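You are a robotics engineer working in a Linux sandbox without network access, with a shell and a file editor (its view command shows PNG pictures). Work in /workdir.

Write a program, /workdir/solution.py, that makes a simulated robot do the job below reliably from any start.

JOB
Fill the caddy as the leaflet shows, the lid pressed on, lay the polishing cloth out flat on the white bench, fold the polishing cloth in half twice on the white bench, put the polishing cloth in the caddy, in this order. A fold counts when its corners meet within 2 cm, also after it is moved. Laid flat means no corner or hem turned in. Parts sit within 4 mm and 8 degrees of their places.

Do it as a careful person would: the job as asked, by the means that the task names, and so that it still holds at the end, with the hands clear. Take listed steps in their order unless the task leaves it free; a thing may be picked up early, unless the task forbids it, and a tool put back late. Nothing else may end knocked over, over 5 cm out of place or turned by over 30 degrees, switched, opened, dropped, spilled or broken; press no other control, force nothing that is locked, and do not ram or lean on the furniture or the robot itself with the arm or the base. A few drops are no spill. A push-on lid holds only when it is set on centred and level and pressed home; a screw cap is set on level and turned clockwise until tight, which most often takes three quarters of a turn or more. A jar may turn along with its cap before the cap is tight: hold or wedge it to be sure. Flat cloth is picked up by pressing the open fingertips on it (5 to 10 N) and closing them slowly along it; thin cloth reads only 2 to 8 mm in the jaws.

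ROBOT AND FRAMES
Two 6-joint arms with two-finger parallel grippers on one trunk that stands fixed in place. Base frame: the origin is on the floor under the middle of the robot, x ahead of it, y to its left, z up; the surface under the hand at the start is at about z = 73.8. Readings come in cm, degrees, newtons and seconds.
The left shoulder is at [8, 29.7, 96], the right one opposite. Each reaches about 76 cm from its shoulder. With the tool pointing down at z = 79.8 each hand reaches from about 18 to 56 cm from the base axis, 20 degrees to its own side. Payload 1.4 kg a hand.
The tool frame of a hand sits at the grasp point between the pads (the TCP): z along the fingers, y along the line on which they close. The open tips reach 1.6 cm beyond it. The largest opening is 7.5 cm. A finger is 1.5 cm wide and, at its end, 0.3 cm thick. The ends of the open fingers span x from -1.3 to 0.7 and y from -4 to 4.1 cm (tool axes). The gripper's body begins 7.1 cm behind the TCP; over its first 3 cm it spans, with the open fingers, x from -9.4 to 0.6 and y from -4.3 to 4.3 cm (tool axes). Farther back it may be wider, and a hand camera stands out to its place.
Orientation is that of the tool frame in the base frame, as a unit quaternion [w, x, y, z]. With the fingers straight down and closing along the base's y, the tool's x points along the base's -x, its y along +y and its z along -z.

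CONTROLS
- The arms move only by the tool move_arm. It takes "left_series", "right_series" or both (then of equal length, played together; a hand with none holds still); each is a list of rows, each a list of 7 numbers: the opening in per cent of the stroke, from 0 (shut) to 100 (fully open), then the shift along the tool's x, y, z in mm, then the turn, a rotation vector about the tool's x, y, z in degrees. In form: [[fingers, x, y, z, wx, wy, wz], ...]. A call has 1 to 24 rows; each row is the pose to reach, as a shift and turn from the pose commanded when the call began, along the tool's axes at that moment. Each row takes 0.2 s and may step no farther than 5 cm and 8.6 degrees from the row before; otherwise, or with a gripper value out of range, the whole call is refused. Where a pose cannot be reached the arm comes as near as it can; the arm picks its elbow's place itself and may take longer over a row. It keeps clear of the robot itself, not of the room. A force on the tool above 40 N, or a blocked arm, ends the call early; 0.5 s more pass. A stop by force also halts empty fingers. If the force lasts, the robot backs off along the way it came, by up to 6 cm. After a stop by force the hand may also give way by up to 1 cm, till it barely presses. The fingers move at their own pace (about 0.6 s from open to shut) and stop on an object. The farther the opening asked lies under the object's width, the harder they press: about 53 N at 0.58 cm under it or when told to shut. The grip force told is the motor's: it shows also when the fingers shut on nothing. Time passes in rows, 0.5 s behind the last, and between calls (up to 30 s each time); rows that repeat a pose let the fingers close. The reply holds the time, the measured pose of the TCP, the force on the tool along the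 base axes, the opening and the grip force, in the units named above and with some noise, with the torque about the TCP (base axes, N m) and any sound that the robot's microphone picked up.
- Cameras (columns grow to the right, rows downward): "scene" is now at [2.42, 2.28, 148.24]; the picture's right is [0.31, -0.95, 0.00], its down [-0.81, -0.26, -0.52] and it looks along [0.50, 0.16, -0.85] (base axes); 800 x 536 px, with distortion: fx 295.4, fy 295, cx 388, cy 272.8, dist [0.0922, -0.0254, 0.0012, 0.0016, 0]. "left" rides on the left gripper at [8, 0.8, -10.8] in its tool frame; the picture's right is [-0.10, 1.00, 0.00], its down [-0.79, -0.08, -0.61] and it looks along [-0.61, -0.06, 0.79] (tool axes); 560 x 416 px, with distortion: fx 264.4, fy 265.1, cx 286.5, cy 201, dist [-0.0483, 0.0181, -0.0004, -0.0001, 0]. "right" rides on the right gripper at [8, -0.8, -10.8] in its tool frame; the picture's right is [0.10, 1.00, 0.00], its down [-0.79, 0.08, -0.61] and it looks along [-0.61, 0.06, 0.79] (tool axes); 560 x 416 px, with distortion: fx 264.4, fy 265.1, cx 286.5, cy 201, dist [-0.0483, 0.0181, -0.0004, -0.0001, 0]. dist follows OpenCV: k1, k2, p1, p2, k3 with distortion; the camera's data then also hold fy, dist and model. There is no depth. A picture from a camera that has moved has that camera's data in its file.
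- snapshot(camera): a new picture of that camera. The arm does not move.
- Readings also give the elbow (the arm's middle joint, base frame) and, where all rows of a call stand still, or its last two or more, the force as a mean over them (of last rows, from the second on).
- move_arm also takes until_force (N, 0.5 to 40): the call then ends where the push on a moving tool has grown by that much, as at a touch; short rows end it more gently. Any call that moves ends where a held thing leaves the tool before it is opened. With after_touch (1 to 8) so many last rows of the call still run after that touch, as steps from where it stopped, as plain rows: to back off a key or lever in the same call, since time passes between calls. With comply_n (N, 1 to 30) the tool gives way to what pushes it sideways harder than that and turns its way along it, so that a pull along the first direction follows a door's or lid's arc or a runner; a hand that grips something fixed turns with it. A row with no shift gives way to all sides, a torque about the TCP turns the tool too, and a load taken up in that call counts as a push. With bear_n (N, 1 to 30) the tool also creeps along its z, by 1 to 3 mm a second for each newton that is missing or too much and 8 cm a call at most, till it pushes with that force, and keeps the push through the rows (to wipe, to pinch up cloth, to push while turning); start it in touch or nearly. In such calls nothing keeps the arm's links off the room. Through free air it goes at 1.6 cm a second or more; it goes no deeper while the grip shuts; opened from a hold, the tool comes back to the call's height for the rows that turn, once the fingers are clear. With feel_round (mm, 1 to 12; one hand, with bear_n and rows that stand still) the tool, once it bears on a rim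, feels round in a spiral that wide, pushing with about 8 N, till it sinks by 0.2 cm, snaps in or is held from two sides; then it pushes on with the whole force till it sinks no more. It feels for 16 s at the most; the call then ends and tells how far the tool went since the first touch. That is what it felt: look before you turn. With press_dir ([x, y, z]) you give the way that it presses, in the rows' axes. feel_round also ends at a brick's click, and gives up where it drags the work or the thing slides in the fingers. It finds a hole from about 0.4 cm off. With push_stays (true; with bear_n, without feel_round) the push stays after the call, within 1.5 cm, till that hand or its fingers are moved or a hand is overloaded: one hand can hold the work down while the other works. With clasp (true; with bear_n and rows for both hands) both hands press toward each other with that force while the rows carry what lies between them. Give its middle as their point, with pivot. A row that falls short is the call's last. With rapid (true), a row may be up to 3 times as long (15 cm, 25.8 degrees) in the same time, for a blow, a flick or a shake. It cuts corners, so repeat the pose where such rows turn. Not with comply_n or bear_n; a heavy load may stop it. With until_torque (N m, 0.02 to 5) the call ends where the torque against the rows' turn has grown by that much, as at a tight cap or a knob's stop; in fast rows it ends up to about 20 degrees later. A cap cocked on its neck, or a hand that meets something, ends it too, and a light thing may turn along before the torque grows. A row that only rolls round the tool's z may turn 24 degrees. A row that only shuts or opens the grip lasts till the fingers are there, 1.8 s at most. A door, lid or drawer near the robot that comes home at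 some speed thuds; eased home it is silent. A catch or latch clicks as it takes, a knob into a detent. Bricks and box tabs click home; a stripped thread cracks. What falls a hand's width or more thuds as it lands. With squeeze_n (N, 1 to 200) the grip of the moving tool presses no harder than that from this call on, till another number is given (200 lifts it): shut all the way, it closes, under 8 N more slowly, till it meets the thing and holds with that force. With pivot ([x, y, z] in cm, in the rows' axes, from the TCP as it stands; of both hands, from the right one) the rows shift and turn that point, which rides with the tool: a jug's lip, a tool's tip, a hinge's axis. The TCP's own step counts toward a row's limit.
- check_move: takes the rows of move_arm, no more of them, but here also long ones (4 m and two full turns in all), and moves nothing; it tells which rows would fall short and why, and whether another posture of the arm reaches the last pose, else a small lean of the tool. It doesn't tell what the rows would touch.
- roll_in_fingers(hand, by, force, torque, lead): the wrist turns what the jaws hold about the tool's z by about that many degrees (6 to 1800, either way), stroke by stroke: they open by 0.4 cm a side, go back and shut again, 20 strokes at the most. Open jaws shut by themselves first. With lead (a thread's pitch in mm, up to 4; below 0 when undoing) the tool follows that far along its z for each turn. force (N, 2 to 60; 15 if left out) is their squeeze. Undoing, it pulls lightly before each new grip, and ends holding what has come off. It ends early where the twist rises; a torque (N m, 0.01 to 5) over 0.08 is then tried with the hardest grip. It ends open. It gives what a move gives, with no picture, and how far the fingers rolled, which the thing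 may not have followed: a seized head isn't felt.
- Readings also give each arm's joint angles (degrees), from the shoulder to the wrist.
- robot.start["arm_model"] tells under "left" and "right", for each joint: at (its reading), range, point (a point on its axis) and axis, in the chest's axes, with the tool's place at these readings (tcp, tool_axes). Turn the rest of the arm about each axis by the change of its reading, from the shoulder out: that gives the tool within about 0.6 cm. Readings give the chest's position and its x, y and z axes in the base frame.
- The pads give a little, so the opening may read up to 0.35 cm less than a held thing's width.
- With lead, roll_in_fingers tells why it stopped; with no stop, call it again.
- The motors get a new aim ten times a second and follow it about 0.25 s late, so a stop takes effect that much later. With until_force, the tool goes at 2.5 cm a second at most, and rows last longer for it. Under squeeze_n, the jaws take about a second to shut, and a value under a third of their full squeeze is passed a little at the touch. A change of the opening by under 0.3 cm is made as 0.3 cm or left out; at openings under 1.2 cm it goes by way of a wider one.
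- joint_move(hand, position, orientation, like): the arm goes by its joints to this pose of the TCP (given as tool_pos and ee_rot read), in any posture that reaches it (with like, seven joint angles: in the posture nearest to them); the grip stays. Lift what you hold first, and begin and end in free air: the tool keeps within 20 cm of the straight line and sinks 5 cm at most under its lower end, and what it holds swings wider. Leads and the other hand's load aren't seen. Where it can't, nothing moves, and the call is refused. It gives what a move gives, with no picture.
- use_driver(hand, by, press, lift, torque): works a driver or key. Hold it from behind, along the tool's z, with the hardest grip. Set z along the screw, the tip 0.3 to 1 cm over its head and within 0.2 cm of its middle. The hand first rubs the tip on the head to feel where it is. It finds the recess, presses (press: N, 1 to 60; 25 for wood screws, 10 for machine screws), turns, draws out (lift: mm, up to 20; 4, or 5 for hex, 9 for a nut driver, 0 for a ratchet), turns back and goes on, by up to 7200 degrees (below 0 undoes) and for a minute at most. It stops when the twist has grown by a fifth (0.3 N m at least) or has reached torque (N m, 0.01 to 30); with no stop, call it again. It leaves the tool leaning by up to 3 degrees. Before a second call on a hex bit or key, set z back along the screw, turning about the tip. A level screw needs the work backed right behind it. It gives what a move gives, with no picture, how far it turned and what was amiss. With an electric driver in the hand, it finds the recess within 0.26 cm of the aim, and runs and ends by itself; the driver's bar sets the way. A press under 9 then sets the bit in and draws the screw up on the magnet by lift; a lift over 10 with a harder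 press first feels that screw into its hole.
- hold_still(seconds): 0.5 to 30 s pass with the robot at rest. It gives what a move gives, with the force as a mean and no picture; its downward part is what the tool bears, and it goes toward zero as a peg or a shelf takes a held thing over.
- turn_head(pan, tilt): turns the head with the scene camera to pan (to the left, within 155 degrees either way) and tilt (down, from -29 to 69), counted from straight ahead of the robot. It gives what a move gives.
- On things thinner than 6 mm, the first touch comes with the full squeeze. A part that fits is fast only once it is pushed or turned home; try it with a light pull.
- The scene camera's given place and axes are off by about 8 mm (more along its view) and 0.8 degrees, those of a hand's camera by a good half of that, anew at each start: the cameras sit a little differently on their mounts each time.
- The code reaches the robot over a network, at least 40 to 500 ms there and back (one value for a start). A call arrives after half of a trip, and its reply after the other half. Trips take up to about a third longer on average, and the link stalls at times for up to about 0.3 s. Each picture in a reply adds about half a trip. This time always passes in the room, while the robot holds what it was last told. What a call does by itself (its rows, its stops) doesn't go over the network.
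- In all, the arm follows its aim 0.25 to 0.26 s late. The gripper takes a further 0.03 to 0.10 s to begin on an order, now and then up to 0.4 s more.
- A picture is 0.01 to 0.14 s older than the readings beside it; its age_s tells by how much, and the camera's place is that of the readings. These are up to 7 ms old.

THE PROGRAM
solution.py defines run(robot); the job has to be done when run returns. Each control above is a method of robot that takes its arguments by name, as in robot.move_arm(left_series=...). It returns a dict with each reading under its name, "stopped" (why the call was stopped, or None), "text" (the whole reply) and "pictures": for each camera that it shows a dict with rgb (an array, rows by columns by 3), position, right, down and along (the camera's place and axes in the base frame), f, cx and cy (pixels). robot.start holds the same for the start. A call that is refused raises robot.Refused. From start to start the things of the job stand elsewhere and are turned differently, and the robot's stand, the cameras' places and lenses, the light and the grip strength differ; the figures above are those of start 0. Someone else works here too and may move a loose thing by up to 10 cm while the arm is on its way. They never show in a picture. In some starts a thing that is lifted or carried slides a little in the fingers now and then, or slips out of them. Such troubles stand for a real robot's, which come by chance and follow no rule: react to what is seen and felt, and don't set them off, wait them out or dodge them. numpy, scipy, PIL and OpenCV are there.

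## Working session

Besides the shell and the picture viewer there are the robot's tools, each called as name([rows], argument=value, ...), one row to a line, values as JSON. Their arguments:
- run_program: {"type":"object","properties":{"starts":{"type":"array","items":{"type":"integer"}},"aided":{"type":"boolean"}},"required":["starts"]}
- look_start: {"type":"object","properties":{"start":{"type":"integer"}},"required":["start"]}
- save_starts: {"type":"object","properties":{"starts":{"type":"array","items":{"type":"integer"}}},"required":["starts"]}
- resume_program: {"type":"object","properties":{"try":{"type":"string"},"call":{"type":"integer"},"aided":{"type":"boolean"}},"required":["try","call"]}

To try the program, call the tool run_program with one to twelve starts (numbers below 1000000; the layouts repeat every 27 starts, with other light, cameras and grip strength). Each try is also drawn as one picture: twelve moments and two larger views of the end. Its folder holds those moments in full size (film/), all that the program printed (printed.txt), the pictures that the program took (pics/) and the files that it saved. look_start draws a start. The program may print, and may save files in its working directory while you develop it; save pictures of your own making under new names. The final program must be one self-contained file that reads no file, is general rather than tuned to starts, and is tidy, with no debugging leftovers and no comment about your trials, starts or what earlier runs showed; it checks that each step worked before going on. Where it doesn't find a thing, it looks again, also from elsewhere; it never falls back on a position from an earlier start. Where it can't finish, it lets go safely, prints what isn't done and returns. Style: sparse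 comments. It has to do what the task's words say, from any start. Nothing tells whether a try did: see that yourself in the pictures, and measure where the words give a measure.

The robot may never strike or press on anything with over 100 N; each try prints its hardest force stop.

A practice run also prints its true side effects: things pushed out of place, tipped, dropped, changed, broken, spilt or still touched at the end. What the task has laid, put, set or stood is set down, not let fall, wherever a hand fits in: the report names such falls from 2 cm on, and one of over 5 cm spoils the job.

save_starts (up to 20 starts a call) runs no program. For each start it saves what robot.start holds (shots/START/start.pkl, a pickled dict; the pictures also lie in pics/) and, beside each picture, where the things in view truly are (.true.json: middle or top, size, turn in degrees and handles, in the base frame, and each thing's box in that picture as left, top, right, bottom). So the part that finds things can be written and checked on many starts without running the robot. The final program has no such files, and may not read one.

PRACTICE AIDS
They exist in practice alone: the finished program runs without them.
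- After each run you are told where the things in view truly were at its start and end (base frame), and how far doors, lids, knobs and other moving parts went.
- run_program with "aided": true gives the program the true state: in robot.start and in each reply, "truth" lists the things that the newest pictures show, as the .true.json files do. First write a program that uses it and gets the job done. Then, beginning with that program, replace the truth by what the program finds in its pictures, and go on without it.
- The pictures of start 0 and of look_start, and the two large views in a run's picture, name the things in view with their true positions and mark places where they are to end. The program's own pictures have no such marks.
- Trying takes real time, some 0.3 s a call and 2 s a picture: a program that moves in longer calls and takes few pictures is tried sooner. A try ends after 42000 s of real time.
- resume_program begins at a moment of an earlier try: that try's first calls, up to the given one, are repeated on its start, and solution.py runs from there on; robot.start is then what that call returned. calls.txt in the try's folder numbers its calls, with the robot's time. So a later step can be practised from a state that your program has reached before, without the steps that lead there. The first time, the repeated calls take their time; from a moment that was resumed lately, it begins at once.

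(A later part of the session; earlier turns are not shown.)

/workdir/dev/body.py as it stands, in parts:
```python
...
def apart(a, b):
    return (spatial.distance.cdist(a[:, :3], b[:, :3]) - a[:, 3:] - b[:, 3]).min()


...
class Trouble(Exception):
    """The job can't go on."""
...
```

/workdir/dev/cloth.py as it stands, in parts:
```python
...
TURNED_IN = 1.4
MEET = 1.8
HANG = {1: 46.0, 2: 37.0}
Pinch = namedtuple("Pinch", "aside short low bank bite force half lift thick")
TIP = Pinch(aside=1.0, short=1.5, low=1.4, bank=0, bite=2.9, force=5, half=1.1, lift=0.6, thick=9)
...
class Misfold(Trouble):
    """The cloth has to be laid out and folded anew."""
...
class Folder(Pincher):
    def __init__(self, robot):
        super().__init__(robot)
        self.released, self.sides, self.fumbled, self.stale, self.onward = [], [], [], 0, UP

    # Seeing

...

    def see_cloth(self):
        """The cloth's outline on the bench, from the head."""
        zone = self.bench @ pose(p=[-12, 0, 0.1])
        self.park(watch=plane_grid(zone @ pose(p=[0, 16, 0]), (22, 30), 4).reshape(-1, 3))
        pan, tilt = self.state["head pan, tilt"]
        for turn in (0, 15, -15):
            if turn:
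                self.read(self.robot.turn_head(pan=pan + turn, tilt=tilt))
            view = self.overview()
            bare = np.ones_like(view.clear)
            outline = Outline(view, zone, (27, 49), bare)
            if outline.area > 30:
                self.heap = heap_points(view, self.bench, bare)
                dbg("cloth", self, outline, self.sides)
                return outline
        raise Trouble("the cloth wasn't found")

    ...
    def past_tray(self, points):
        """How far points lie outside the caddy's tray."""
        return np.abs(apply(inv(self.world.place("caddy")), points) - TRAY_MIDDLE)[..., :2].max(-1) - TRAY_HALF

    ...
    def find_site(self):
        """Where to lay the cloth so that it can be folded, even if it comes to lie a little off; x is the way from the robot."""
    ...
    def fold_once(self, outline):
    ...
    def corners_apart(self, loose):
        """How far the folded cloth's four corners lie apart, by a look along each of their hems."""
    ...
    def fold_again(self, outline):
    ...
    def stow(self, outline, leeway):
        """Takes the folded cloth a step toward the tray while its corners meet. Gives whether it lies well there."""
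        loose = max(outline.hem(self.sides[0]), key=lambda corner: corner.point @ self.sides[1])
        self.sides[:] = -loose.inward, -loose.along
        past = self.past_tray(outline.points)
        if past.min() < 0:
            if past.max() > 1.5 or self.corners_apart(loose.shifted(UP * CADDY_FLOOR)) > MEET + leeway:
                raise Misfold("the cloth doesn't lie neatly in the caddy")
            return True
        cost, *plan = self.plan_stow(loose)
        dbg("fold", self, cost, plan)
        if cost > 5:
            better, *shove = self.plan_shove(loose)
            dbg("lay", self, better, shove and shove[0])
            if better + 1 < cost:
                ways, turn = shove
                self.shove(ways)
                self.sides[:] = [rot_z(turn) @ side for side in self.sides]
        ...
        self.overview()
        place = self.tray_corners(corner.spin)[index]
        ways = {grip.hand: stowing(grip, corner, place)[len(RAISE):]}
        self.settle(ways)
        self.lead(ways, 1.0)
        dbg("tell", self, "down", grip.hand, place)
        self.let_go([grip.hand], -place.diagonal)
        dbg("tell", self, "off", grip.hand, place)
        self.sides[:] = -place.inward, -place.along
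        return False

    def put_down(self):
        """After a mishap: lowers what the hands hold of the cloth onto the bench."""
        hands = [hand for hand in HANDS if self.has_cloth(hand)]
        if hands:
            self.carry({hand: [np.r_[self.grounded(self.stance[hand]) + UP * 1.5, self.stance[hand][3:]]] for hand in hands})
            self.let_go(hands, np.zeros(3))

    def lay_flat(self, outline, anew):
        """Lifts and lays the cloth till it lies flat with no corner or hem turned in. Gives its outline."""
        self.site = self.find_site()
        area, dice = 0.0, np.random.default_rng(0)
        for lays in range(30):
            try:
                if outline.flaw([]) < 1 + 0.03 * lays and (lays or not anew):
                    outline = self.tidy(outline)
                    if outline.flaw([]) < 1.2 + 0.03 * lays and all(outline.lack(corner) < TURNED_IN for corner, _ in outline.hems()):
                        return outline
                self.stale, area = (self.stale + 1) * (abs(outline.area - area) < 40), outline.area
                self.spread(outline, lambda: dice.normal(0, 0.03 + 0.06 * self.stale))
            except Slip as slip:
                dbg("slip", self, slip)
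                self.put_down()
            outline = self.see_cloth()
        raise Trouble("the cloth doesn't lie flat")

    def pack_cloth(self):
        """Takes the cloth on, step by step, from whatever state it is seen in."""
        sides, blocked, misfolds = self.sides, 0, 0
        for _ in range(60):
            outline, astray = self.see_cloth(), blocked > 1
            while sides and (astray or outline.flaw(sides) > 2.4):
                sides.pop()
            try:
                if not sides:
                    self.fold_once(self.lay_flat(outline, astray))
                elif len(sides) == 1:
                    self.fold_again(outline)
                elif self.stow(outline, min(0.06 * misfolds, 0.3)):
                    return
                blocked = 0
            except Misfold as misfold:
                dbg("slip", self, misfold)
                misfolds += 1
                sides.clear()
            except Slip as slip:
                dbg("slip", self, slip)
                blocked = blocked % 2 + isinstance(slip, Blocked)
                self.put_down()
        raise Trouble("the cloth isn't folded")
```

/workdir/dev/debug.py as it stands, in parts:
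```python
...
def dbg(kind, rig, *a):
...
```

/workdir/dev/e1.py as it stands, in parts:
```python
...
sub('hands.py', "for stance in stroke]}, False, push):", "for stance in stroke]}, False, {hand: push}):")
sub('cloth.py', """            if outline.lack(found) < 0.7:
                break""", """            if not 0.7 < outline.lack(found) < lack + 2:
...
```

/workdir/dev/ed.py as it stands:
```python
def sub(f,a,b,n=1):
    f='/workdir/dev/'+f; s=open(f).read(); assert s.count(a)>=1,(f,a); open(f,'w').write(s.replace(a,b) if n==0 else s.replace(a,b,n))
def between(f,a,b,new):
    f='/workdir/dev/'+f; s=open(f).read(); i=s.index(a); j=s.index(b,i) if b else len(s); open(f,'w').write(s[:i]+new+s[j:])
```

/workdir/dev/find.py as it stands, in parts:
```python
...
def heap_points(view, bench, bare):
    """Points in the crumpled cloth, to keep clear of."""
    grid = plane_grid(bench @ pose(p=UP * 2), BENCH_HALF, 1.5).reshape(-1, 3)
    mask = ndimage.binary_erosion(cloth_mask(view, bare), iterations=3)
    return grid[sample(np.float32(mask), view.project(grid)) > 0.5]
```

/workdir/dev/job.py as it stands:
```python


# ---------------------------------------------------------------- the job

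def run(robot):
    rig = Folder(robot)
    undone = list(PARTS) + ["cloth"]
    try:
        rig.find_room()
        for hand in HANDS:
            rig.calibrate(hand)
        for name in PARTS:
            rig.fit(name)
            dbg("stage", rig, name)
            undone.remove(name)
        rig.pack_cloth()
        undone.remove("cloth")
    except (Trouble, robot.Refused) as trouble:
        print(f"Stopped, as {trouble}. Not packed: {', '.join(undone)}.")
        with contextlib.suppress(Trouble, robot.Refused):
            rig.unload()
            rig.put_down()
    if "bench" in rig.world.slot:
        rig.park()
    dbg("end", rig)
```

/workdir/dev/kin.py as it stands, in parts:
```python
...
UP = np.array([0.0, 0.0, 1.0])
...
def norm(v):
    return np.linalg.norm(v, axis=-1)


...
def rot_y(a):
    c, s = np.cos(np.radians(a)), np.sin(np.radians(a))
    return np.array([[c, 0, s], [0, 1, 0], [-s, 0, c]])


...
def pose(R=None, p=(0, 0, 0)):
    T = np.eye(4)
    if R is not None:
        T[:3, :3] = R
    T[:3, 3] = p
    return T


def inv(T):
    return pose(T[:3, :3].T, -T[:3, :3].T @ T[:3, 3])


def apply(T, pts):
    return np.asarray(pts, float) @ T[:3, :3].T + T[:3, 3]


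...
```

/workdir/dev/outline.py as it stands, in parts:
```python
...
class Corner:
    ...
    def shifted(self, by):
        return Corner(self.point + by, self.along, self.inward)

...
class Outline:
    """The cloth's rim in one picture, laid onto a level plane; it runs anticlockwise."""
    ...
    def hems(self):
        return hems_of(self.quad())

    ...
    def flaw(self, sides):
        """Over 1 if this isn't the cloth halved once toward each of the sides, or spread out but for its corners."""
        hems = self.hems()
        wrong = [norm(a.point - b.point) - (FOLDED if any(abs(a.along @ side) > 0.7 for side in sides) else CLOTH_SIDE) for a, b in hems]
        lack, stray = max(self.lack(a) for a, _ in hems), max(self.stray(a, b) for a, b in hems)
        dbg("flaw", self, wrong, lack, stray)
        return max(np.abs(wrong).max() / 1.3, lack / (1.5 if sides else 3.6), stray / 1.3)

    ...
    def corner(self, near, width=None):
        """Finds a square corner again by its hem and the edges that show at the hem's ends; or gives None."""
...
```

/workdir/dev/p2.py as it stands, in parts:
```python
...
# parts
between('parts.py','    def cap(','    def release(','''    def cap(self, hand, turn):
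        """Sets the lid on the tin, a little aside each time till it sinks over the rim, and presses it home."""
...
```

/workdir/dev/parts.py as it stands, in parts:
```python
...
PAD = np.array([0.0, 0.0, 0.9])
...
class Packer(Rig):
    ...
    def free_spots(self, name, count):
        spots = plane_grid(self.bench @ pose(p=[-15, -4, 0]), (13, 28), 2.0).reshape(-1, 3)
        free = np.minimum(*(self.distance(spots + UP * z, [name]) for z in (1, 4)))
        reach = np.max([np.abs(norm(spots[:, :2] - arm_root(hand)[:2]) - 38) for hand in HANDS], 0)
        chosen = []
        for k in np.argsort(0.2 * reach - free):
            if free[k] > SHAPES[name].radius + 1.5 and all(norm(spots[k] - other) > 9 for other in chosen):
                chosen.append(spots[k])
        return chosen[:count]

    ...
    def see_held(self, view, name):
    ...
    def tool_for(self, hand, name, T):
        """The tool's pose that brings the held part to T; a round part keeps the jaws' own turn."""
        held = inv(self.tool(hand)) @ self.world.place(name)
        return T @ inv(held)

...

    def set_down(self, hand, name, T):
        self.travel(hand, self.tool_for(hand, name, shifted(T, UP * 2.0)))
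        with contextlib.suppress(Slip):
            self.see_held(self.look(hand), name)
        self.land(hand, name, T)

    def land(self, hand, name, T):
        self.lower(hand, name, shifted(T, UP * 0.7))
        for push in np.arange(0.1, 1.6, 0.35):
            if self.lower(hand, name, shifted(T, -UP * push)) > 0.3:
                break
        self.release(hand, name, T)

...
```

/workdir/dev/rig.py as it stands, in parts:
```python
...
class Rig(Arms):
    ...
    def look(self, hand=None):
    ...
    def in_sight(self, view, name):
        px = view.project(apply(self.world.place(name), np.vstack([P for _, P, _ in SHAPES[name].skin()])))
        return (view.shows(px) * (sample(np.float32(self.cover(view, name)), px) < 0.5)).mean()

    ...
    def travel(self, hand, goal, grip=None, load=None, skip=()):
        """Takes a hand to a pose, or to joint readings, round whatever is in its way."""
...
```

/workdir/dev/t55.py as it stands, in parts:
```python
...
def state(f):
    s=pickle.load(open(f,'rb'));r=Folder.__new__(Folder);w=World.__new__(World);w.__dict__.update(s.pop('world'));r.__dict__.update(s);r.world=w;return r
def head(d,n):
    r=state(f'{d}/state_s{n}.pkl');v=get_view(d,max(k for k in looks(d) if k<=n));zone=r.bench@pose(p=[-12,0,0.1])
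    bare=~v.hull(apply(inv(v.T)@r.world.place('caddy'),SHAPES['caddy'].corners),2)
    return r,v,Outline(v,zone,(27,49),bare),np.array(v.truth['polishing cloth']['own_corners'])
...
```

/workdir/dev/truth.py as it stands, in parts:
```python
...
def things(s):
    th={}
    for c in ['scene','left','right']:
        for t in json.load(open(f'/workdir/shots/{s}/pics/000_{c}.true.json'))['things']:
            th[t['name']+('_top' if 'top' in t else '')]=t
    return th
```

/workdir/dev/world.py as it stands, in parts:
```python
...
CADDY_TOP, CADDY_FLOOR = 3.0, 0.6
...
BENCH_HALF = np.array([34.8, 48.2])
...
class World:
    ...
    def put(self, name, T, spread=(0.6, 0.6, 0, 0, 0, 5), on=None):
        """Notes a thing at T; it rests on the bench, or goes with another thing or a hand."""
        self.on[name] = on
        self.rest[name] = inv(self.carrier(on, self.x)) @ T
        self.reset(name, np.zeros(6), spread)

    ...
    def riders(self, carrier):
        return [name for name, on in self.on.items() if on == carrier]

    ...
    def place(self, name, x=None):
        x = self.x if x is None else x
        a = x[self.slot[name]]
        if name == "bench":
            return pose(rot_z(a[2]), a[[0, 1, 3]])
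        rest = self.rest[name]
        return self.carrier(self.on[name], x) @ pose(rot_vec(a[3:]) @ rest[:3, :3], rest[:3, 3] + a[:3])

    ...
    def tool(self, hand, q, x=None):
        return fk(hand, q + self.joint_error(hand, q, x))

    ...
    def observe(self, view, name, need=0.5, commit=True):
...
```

View /workdir/v/a.png

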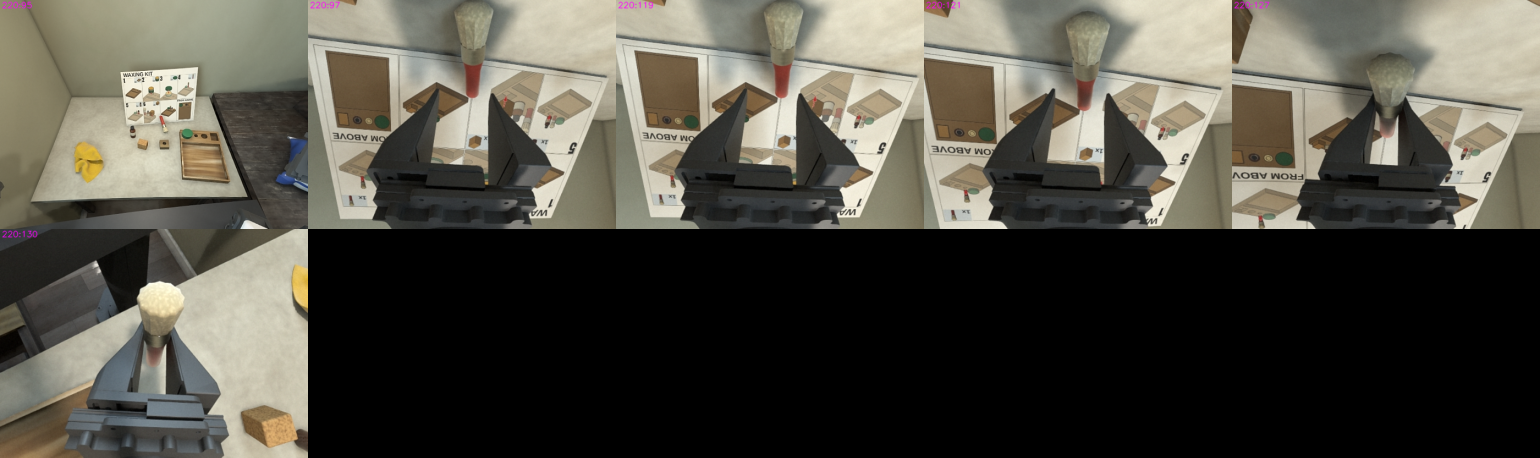

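```bash
cd /workdir/dev && python - <<'E'
from ed import *
sub('parts.py','''        chosen = []
        for k in np.argsort(0.2 * reach - free):''','''        brink = np.maximum(14 - BENCH_HALF[0] - apply(inv(self.bench), spots)[:, 0], 0)
        chosen = []
        for k in np.argsort(0.2 * reach - free + 0.5 * brink):''')
sub('parts.py','''    def set_down(self, hand, name, T):
        self.travel(hand, self.tool_for(hand, name, shifted(T, UP * 2.0)))
        with contextlib.suppress(Slip):
            self.see_held(self.look(hand), name)
        self.land(hand, name, T)
''','''    def see_tilt(self, hand, name):
        """Finds out whether the held part stands askew between the pads."""
        def support(angle):
            self.world.put(name, pads @ pose(rot_y(angle)) @ inv(pads) @ T, [0.4, 0.1, 0.4, 1.5, 5, 1.5], hand)
            return sum(self.observe(view, name, commit=False) for view in views) - abs(angle) / 300 - 0.05 * bool(angle)

        views = [view for view in (self.look(hand), self.look()) if view.hand or self.in_sight(view, name) > 0.25]
        pads, T = self.tool(hand) @ pose(p=PAD), self.world.place(name)
        support(max(range(-30, 31, 10), key=support))
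        for view in views:
            self.observe(view, name, 0.55)

    def set_down(self, hand, name, T):
        self.travel(hand, self.tool_for(hand, name, shifted(T, UP * 2.0)))
        self.see_tilt(hand, name)
        self.land(hand, name, T)
''')
sub('cloth.py','''    def see_cloth(self):
        """The cloth's outline on the bench, from the head."""
        zone = self.bench @ pose(p=[-12, 0, 0.1])''','''    def see_cloth(self, height=0.1):
        """The cloth's outline at this height over the bench, from the head."""
        zone = self.bench @ pose(p=[-12, 0, height])''')
sub('cloth.py','''            bare = np.ones_like(view.clear)
            outline = Outline(view, zone, (27, 49), bare)''','''            outline = Outline(view, zone, (27, 49), view.clear)''')
sub('cloth.py','self.heap = heap_points(view, self.bench, bare)','self.heap = heap_points(view, self.bench, True)')
sub('cloth.py','''        past = self.past_tray(outline.points)
        if past.min() < 0:
            if past.max() > 1.5 or self.corners_apart(loose.shifted(UP * CADDY_FLOOR)) > MEET + leeway:
                raise Misfold("the cloth doesn't lie neatly in the caddy")
            return True
''','''        if self.past_tray(outline.points).min() < 0:
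            raise Misfold("the cloth has fallen onto the caddy")
''')
sub('cloth.py','''        self.sides[:] = -place.inward, -place.along
        return False
''','''        outline = self.see_cloth(CADDY_FLOOR + 0.7)
        loose = min((corner for corner, _ in outline.hems()), key=lambda corner: norm(corner.point - place.point))
        self.untidy = self.corners_apart(loose.shifted(-0.7 * UP)) if self.past_tray(outline.points).max() < 1.3 else np.inf
        if self.untidy > MEET + leeway:
            raise Misfold("the cloth doesn't lie neatly in the caddy")
        return True
''')
sub('cloth.py','''        self.site = self.find_site()
        area, dice = 0.0, np.random.default_rng(0)
        for lays in range(30):
''','''        things = np.array([self.world.place(name)[:2, 3] for name in self.world.riders(None)])
        if things.shape != self.things.shape or np.abs(things - self.things).max() > 1:
            self.site, self.things = self.find_site(), things
        area = 0.0
        for lays in range(30):
''')
sub('cloth.py','lambda: dice.normal(','lambda: self.dice.normal(')
sub('cloth.py','''[], [], [], 0, UP
''','''[], [], [], 0, UP
        self.site, self.things, self.untidy, self.dice = None, np.zeros(0), np.inf, np.random.default_rng(0)
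''')
between('cloth.py','''        sides, blocked, misfolds = self.sides, 0, 0''','''        raise Trouble("the cloth isn't folded")''','''        sides, stuck = self.sides, 0
        while self.state["clock"] < PATIENCE + 1500:
            outline, astray, spent = self.see_cloth(), stuck > 3, self.state["clock"] / PATIENCE
            while sides and (astray or outline.flaw(sides) > 2.4):
                sides.pop()
            try:
                if not sides:
                    self.fold_once(self.lay_flat(outline, astray))
                elif len(sides) == 1:
                    self.fold_again(outline)
                elif self.stow(outline, 0.4 * spent ** 2 if spent < 1 else np.inf):
                    return
                stuck = 0
            except Misfold as misfold:
                dbg("slip", self, misfold)
                sides.clear()
            except Slip as slip:
                dbg("slip", self, slip)
                stuck = stuck % 4 + 1 + isinstance(slip, Blocked)
                self.put_down()
''')
sub('cloth.py','MEET = 1.8\n','MEET = 1.8\nPATIENCE = 4200\n')
sub('job.py','''        undone.remove("cloth")
''','''        if rig.untidy > 2:
            print("The cloth is put away, but its corners may be over 2 cm apart.")
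''')
E
cat opt.py build.py force.py; sed -n '/def match/,/def observe(/p' world.py | head -50
```

```text
MAXN = 34; DOWN = 1; LIMIT = 6300; ROUNDS = 2
import sys,re,os
mods=['kin','view','shapes','body','world','find','rig','parts']+[m for m in ('outline','hands','cloth') if os.path.exists(f'/workdir/dev/{m}.py')]
final=sys.argv[1]=='final'
src=''.join(open(f'/workdir/dev/{m}.py').read() for m in mods+(['job'] if final else sys.argv[1:]+['cdbg','debug']))
if final: src=re.sub(r'(?m)^ *dbg\(.*\n','',src)
compile(src,'solution.py','exec')
import ast,collections
tree=ast.parse(''.join(open(f'/workdir/dev/{m}.py').read() for m in mods));cls={c.name:c for c in tree.body if isinstance(c,ast.ClassDef)};names=[];attrs=set();c=cls['Folder']
while c:
    names+=[f.name for f in c.body if isinstance(f,ast.FunctionDef)];attrs|={a.attr for a in ast.walk(c) if isinstance(a,ast.Attribute) and isinstance(a.ctx,ast.Store) and getattr(a.value,'id','')=='self'};c=c.bases and cls[c.bases[0].id]
top=[n.name for n in tree.body if isinstance(n,(ast.FunctionDef,ast.ClassDef))]+[t.id for n in tree.body if isinstance(n,ast.Assign) for t in n.targets if isinstance(t,ast.Name)]
dup=[n for L in (names+list(attrs),top) for n,k in collections.Counter(L).items() if k>1 and n!='__init__']
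assert not dup,dup
open('/workdir/solution.py','w').write(src);print(src.count('\n'),'lines')

_stow = Folder.stow
def _forced(rig, outline, leeway):
    if _stow(rig, outline, 9):
        _D.rounds = getattr(_D, 'rounds', 0) + 1; _D.notes.append(_meet(_corners(rig))[-6:])
        if _D.rounds < ROUNDS: raise Misfold('forced')
        return True
Folder.stow = _forced
    def match(self, view, shape, relative, keys, need, noise, commit=True):
        """Fits the shape, seen at relative(x), and learns from it. Gives the share of edges found."""
        T0 = relative(self.x)
        back = inv(T0)
        H = self.slope(lambda x: untwist(back @ relative(x)), keys)
        L = np.linalg.cholesky(H @ self.P @ H.T + np.diag(np.square(noise)))
        fit = locate(view, shape, lambda y: T0 @ twist(L @ y), 6)
        if fit is None or fit.x @ fit.x > 36:
            return 0.0
        if commit and fit.support[0] >= need:
            gain = np.linalg.solve(L, H @ self.P).T
            self.x = self.x + gain @ fit.x
            self.P = self.P - gain @ (np.eye(6) - np.linalg.inv(np.eye(6) + fit.information / 3)) @ gain.T
            view.T = self.camera(view)
        return fit.support[0]

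    def observe(self, view, name, need=0.5, commit=True):
```

```bash
cd /workdir/dev && python - <<'E'
from ed import *
sub('cloth.py','''        while self.state["clock"] < PATIENCE + 1500:
''','''        while True:
''')
sub('cloth.py','''                self.put_down()
        raise Trouble("the cloth isn't folded")''','''                self.put_down()''')
sub('cloth.py','''        zone = self.bench @ pose(p=[-12, 0, height])''','''        if self.state["clock"] > 1.3 * PATIENCE:
            raise Trouble("the cloth wasn't folded in a fair time")
        zone = self.bench @ pose(p=[-12, 0, height])''')
E
cat t31.py; for d in ../runs/12[6-9]_* ../runs/135_*; do echo -n "${d##*start}:$(grep -m1 SITE $d/log.txt | awk '{print $4}') "; done; ls ../shots | wc -l
```

```text
from t6 import *
import lib
exec(open('cdbg.py').read())
def lay(s):
    for k in range(6):
        if os.path.exists(f'/workdir/shots/{s+27*k}/start.pkl'):
            r=fake(s+27*k)
            if 'caddy' in r.world.on: break
    r.__class__=Folder;r.wary=0;r.fumbled=[];r.heap=r.heap[:0]
    for n in PARTS: r.world.put(n,r.seat(n),on='caddy')
    return r
def chain_plan(r,S):
    c,*p=r.plan_first(square_hems(S,CLOTH_SIDE));out=' F1 %.1f '%c
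    if c>1e9: return out
    out+=_plan(p);M={g.hand:m for g,_,m in p[0]};side=-M['left'].inward
    c,*p=r.plan_second(hems_of(np.array([M['left'].at(0,FOLDED),M['right'].at(0,FOLDED),M['right'].point,M['left'].point])),side);out+=' |F2 %.1f '%c
    if c>1e9: return out
    out+=_plan(p);m=p[2];loose=Corner(m.at(FOLDED,0),-m.along,m.inward) if m.along@side>0 else m
    c,*p=r.plan_stow(loose)
    if c>5:
        b,*sh=r.plan_shove(loose);out+=' |%.1f shove %.1f'%(c,b)
        if b+1<c:
            (h,w),=sh[0].items();out+=' %s %d %s'%(h[0],sh[1],(w[-1]-w[0])[:2].astype(int));loose=loose.swung(sh[1],w[0,:3]).shifted((w[-1]-w[0])[:3]);c,*p=r.plan_stow(loose)
    return out+' |stow %.1f '%c+(_plan(p) if c<1e9 else '')
if __name__=='__main__':
  for s in map(int,sys.argv[1:]):
    r=lay(s);t=time.time();lib.dbg=lambda k,*a:k=='site' and globals().update(SC=a[1]);S=r.site=r.find_site()
    print(s,'%.1f'%SC,S[:2,3].astype(int),round(heading(S[:3,0])),'%.0fs'%(time.time()-t),chain_plan(r,S),'%.0fs'%(time.time()-t),flush=True)
171: 173: 174: 175: 177: 178: 181: 182: 183: 184: 186: 187: 171:7.59 173:6.65 174:6.80 175:19.23 177:5.98 178:10.08 181:6.01 182:4.91 183:5.11 184: 186:4.89 187:21.16 182: 189: 191:7.65 196:6.04 198:5.87 200:4.64 202:21.44 205:20.22 207:10.22 211:5.16 212:4.58 213:5.20 214:13.34 216:6.23 217:5.70 218:7.25 219:4.54 220: 221:4.54 222:4.50 223:6.29 224:4.87 225:5.47 226: 227:4.49 56
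```

```bash
cd /workdir/dev; cat build.py; cat opt.py; wc -l kin.py view.py shapes.py body.py world.py find.py rig.py parts.py outline.py hands.py cloth.py job.py; cat job.py
```

```text
import sys,re,os
mods=['kin','view','shapes','body','world','find','rig','parts']+[m for m in ('outline','hands','cloth') if os.path.exists(f'/workdir/dev/{m}.py')]
final=sys.argv[1]=='final'
src=''.join(open(f'/workdir/dev/{m}.py').read() for m in mods+(['job'] if final else sys.argv[1:]+['cdbg','debug']))
if final: src=re.sub(r'(?m)^ *dbg\(.*\n','',src)
compile(src,'solution.py','exec')
import ast,collections
tree=ast.parse(''.join(open(f'/workdir/dev/{m}.py').read() for m in mods));cls={c.name:c for c in tree.body if isinstance(c,ast.ClassDef)};names=[];attrs=set();c=cls['Folder']
while c:
    names+=[f.name for f in c.body if isinstance(f,ast.FunctionDef)];attrs|={a.attr for a in ast.walk(c) if isinstance(a,ast.Attribute) and isinstance(a.ctx,ast.Store) and getattr(a.value,'id','')=='self'};c=c.bases and cls[c.bases[0].id]
top=[n.name for n in tree.body if isinstance(n,(ast.FunctionDef,ast.ClassDef))]+[t.id for n in tree.body if isinstance(n,ast.Assign) for t in n.targets if isinstance(t,ast.Name)]
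dup=[n for L in (names+list(attrs),top) for n,k in collections.Counter(L).items() if k>1 and n!='__init__']
assert not dup,dup
open('/workdir/solution.py','w').write(src);print(src.count('\n'),'lines')

MAXN = 34; DOWN = 1; LIMIT = 6300; ROUNDS = 2
   163 kin.py
    64 view.py
   256 shapes.py
   195 body.py
   182 world.py
   186 find.py
   261 rig.py
   526 parts.py
   271 outline.py
   323 hands.py
   756 cloth.py
    26 job.py
  3209 total


# ---------------------------------------------------------------- the job

def run(robot):
    rig = Folder(robot)
    undone = list(PARTS) + ["cloth"]
    try:
        rig.find_room()
        for hand in HANDS:
            rig.calibrate(hand)
        for name in PARTS:
            rig.fit(name)
            dbg("stage", rig, name)
            undone.remove(name)
        rig.pack_cloth()
        if rig.untidy > 2:
            print("The cloth is put away, but its corners may be over 2 cm apart.")
    except (Trouble, robot.Refused) as trouble:
        print(f"Stopped, as {trouble}. Not packed: {', '.join(undone)}.")
        with contextlib.suppress(Trouble, robot.Refused):
            rig.unload()
            rig.put_down()
    if "bench" in rig.world.slot:
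        rig.park()
    dbg("end", rig)
```

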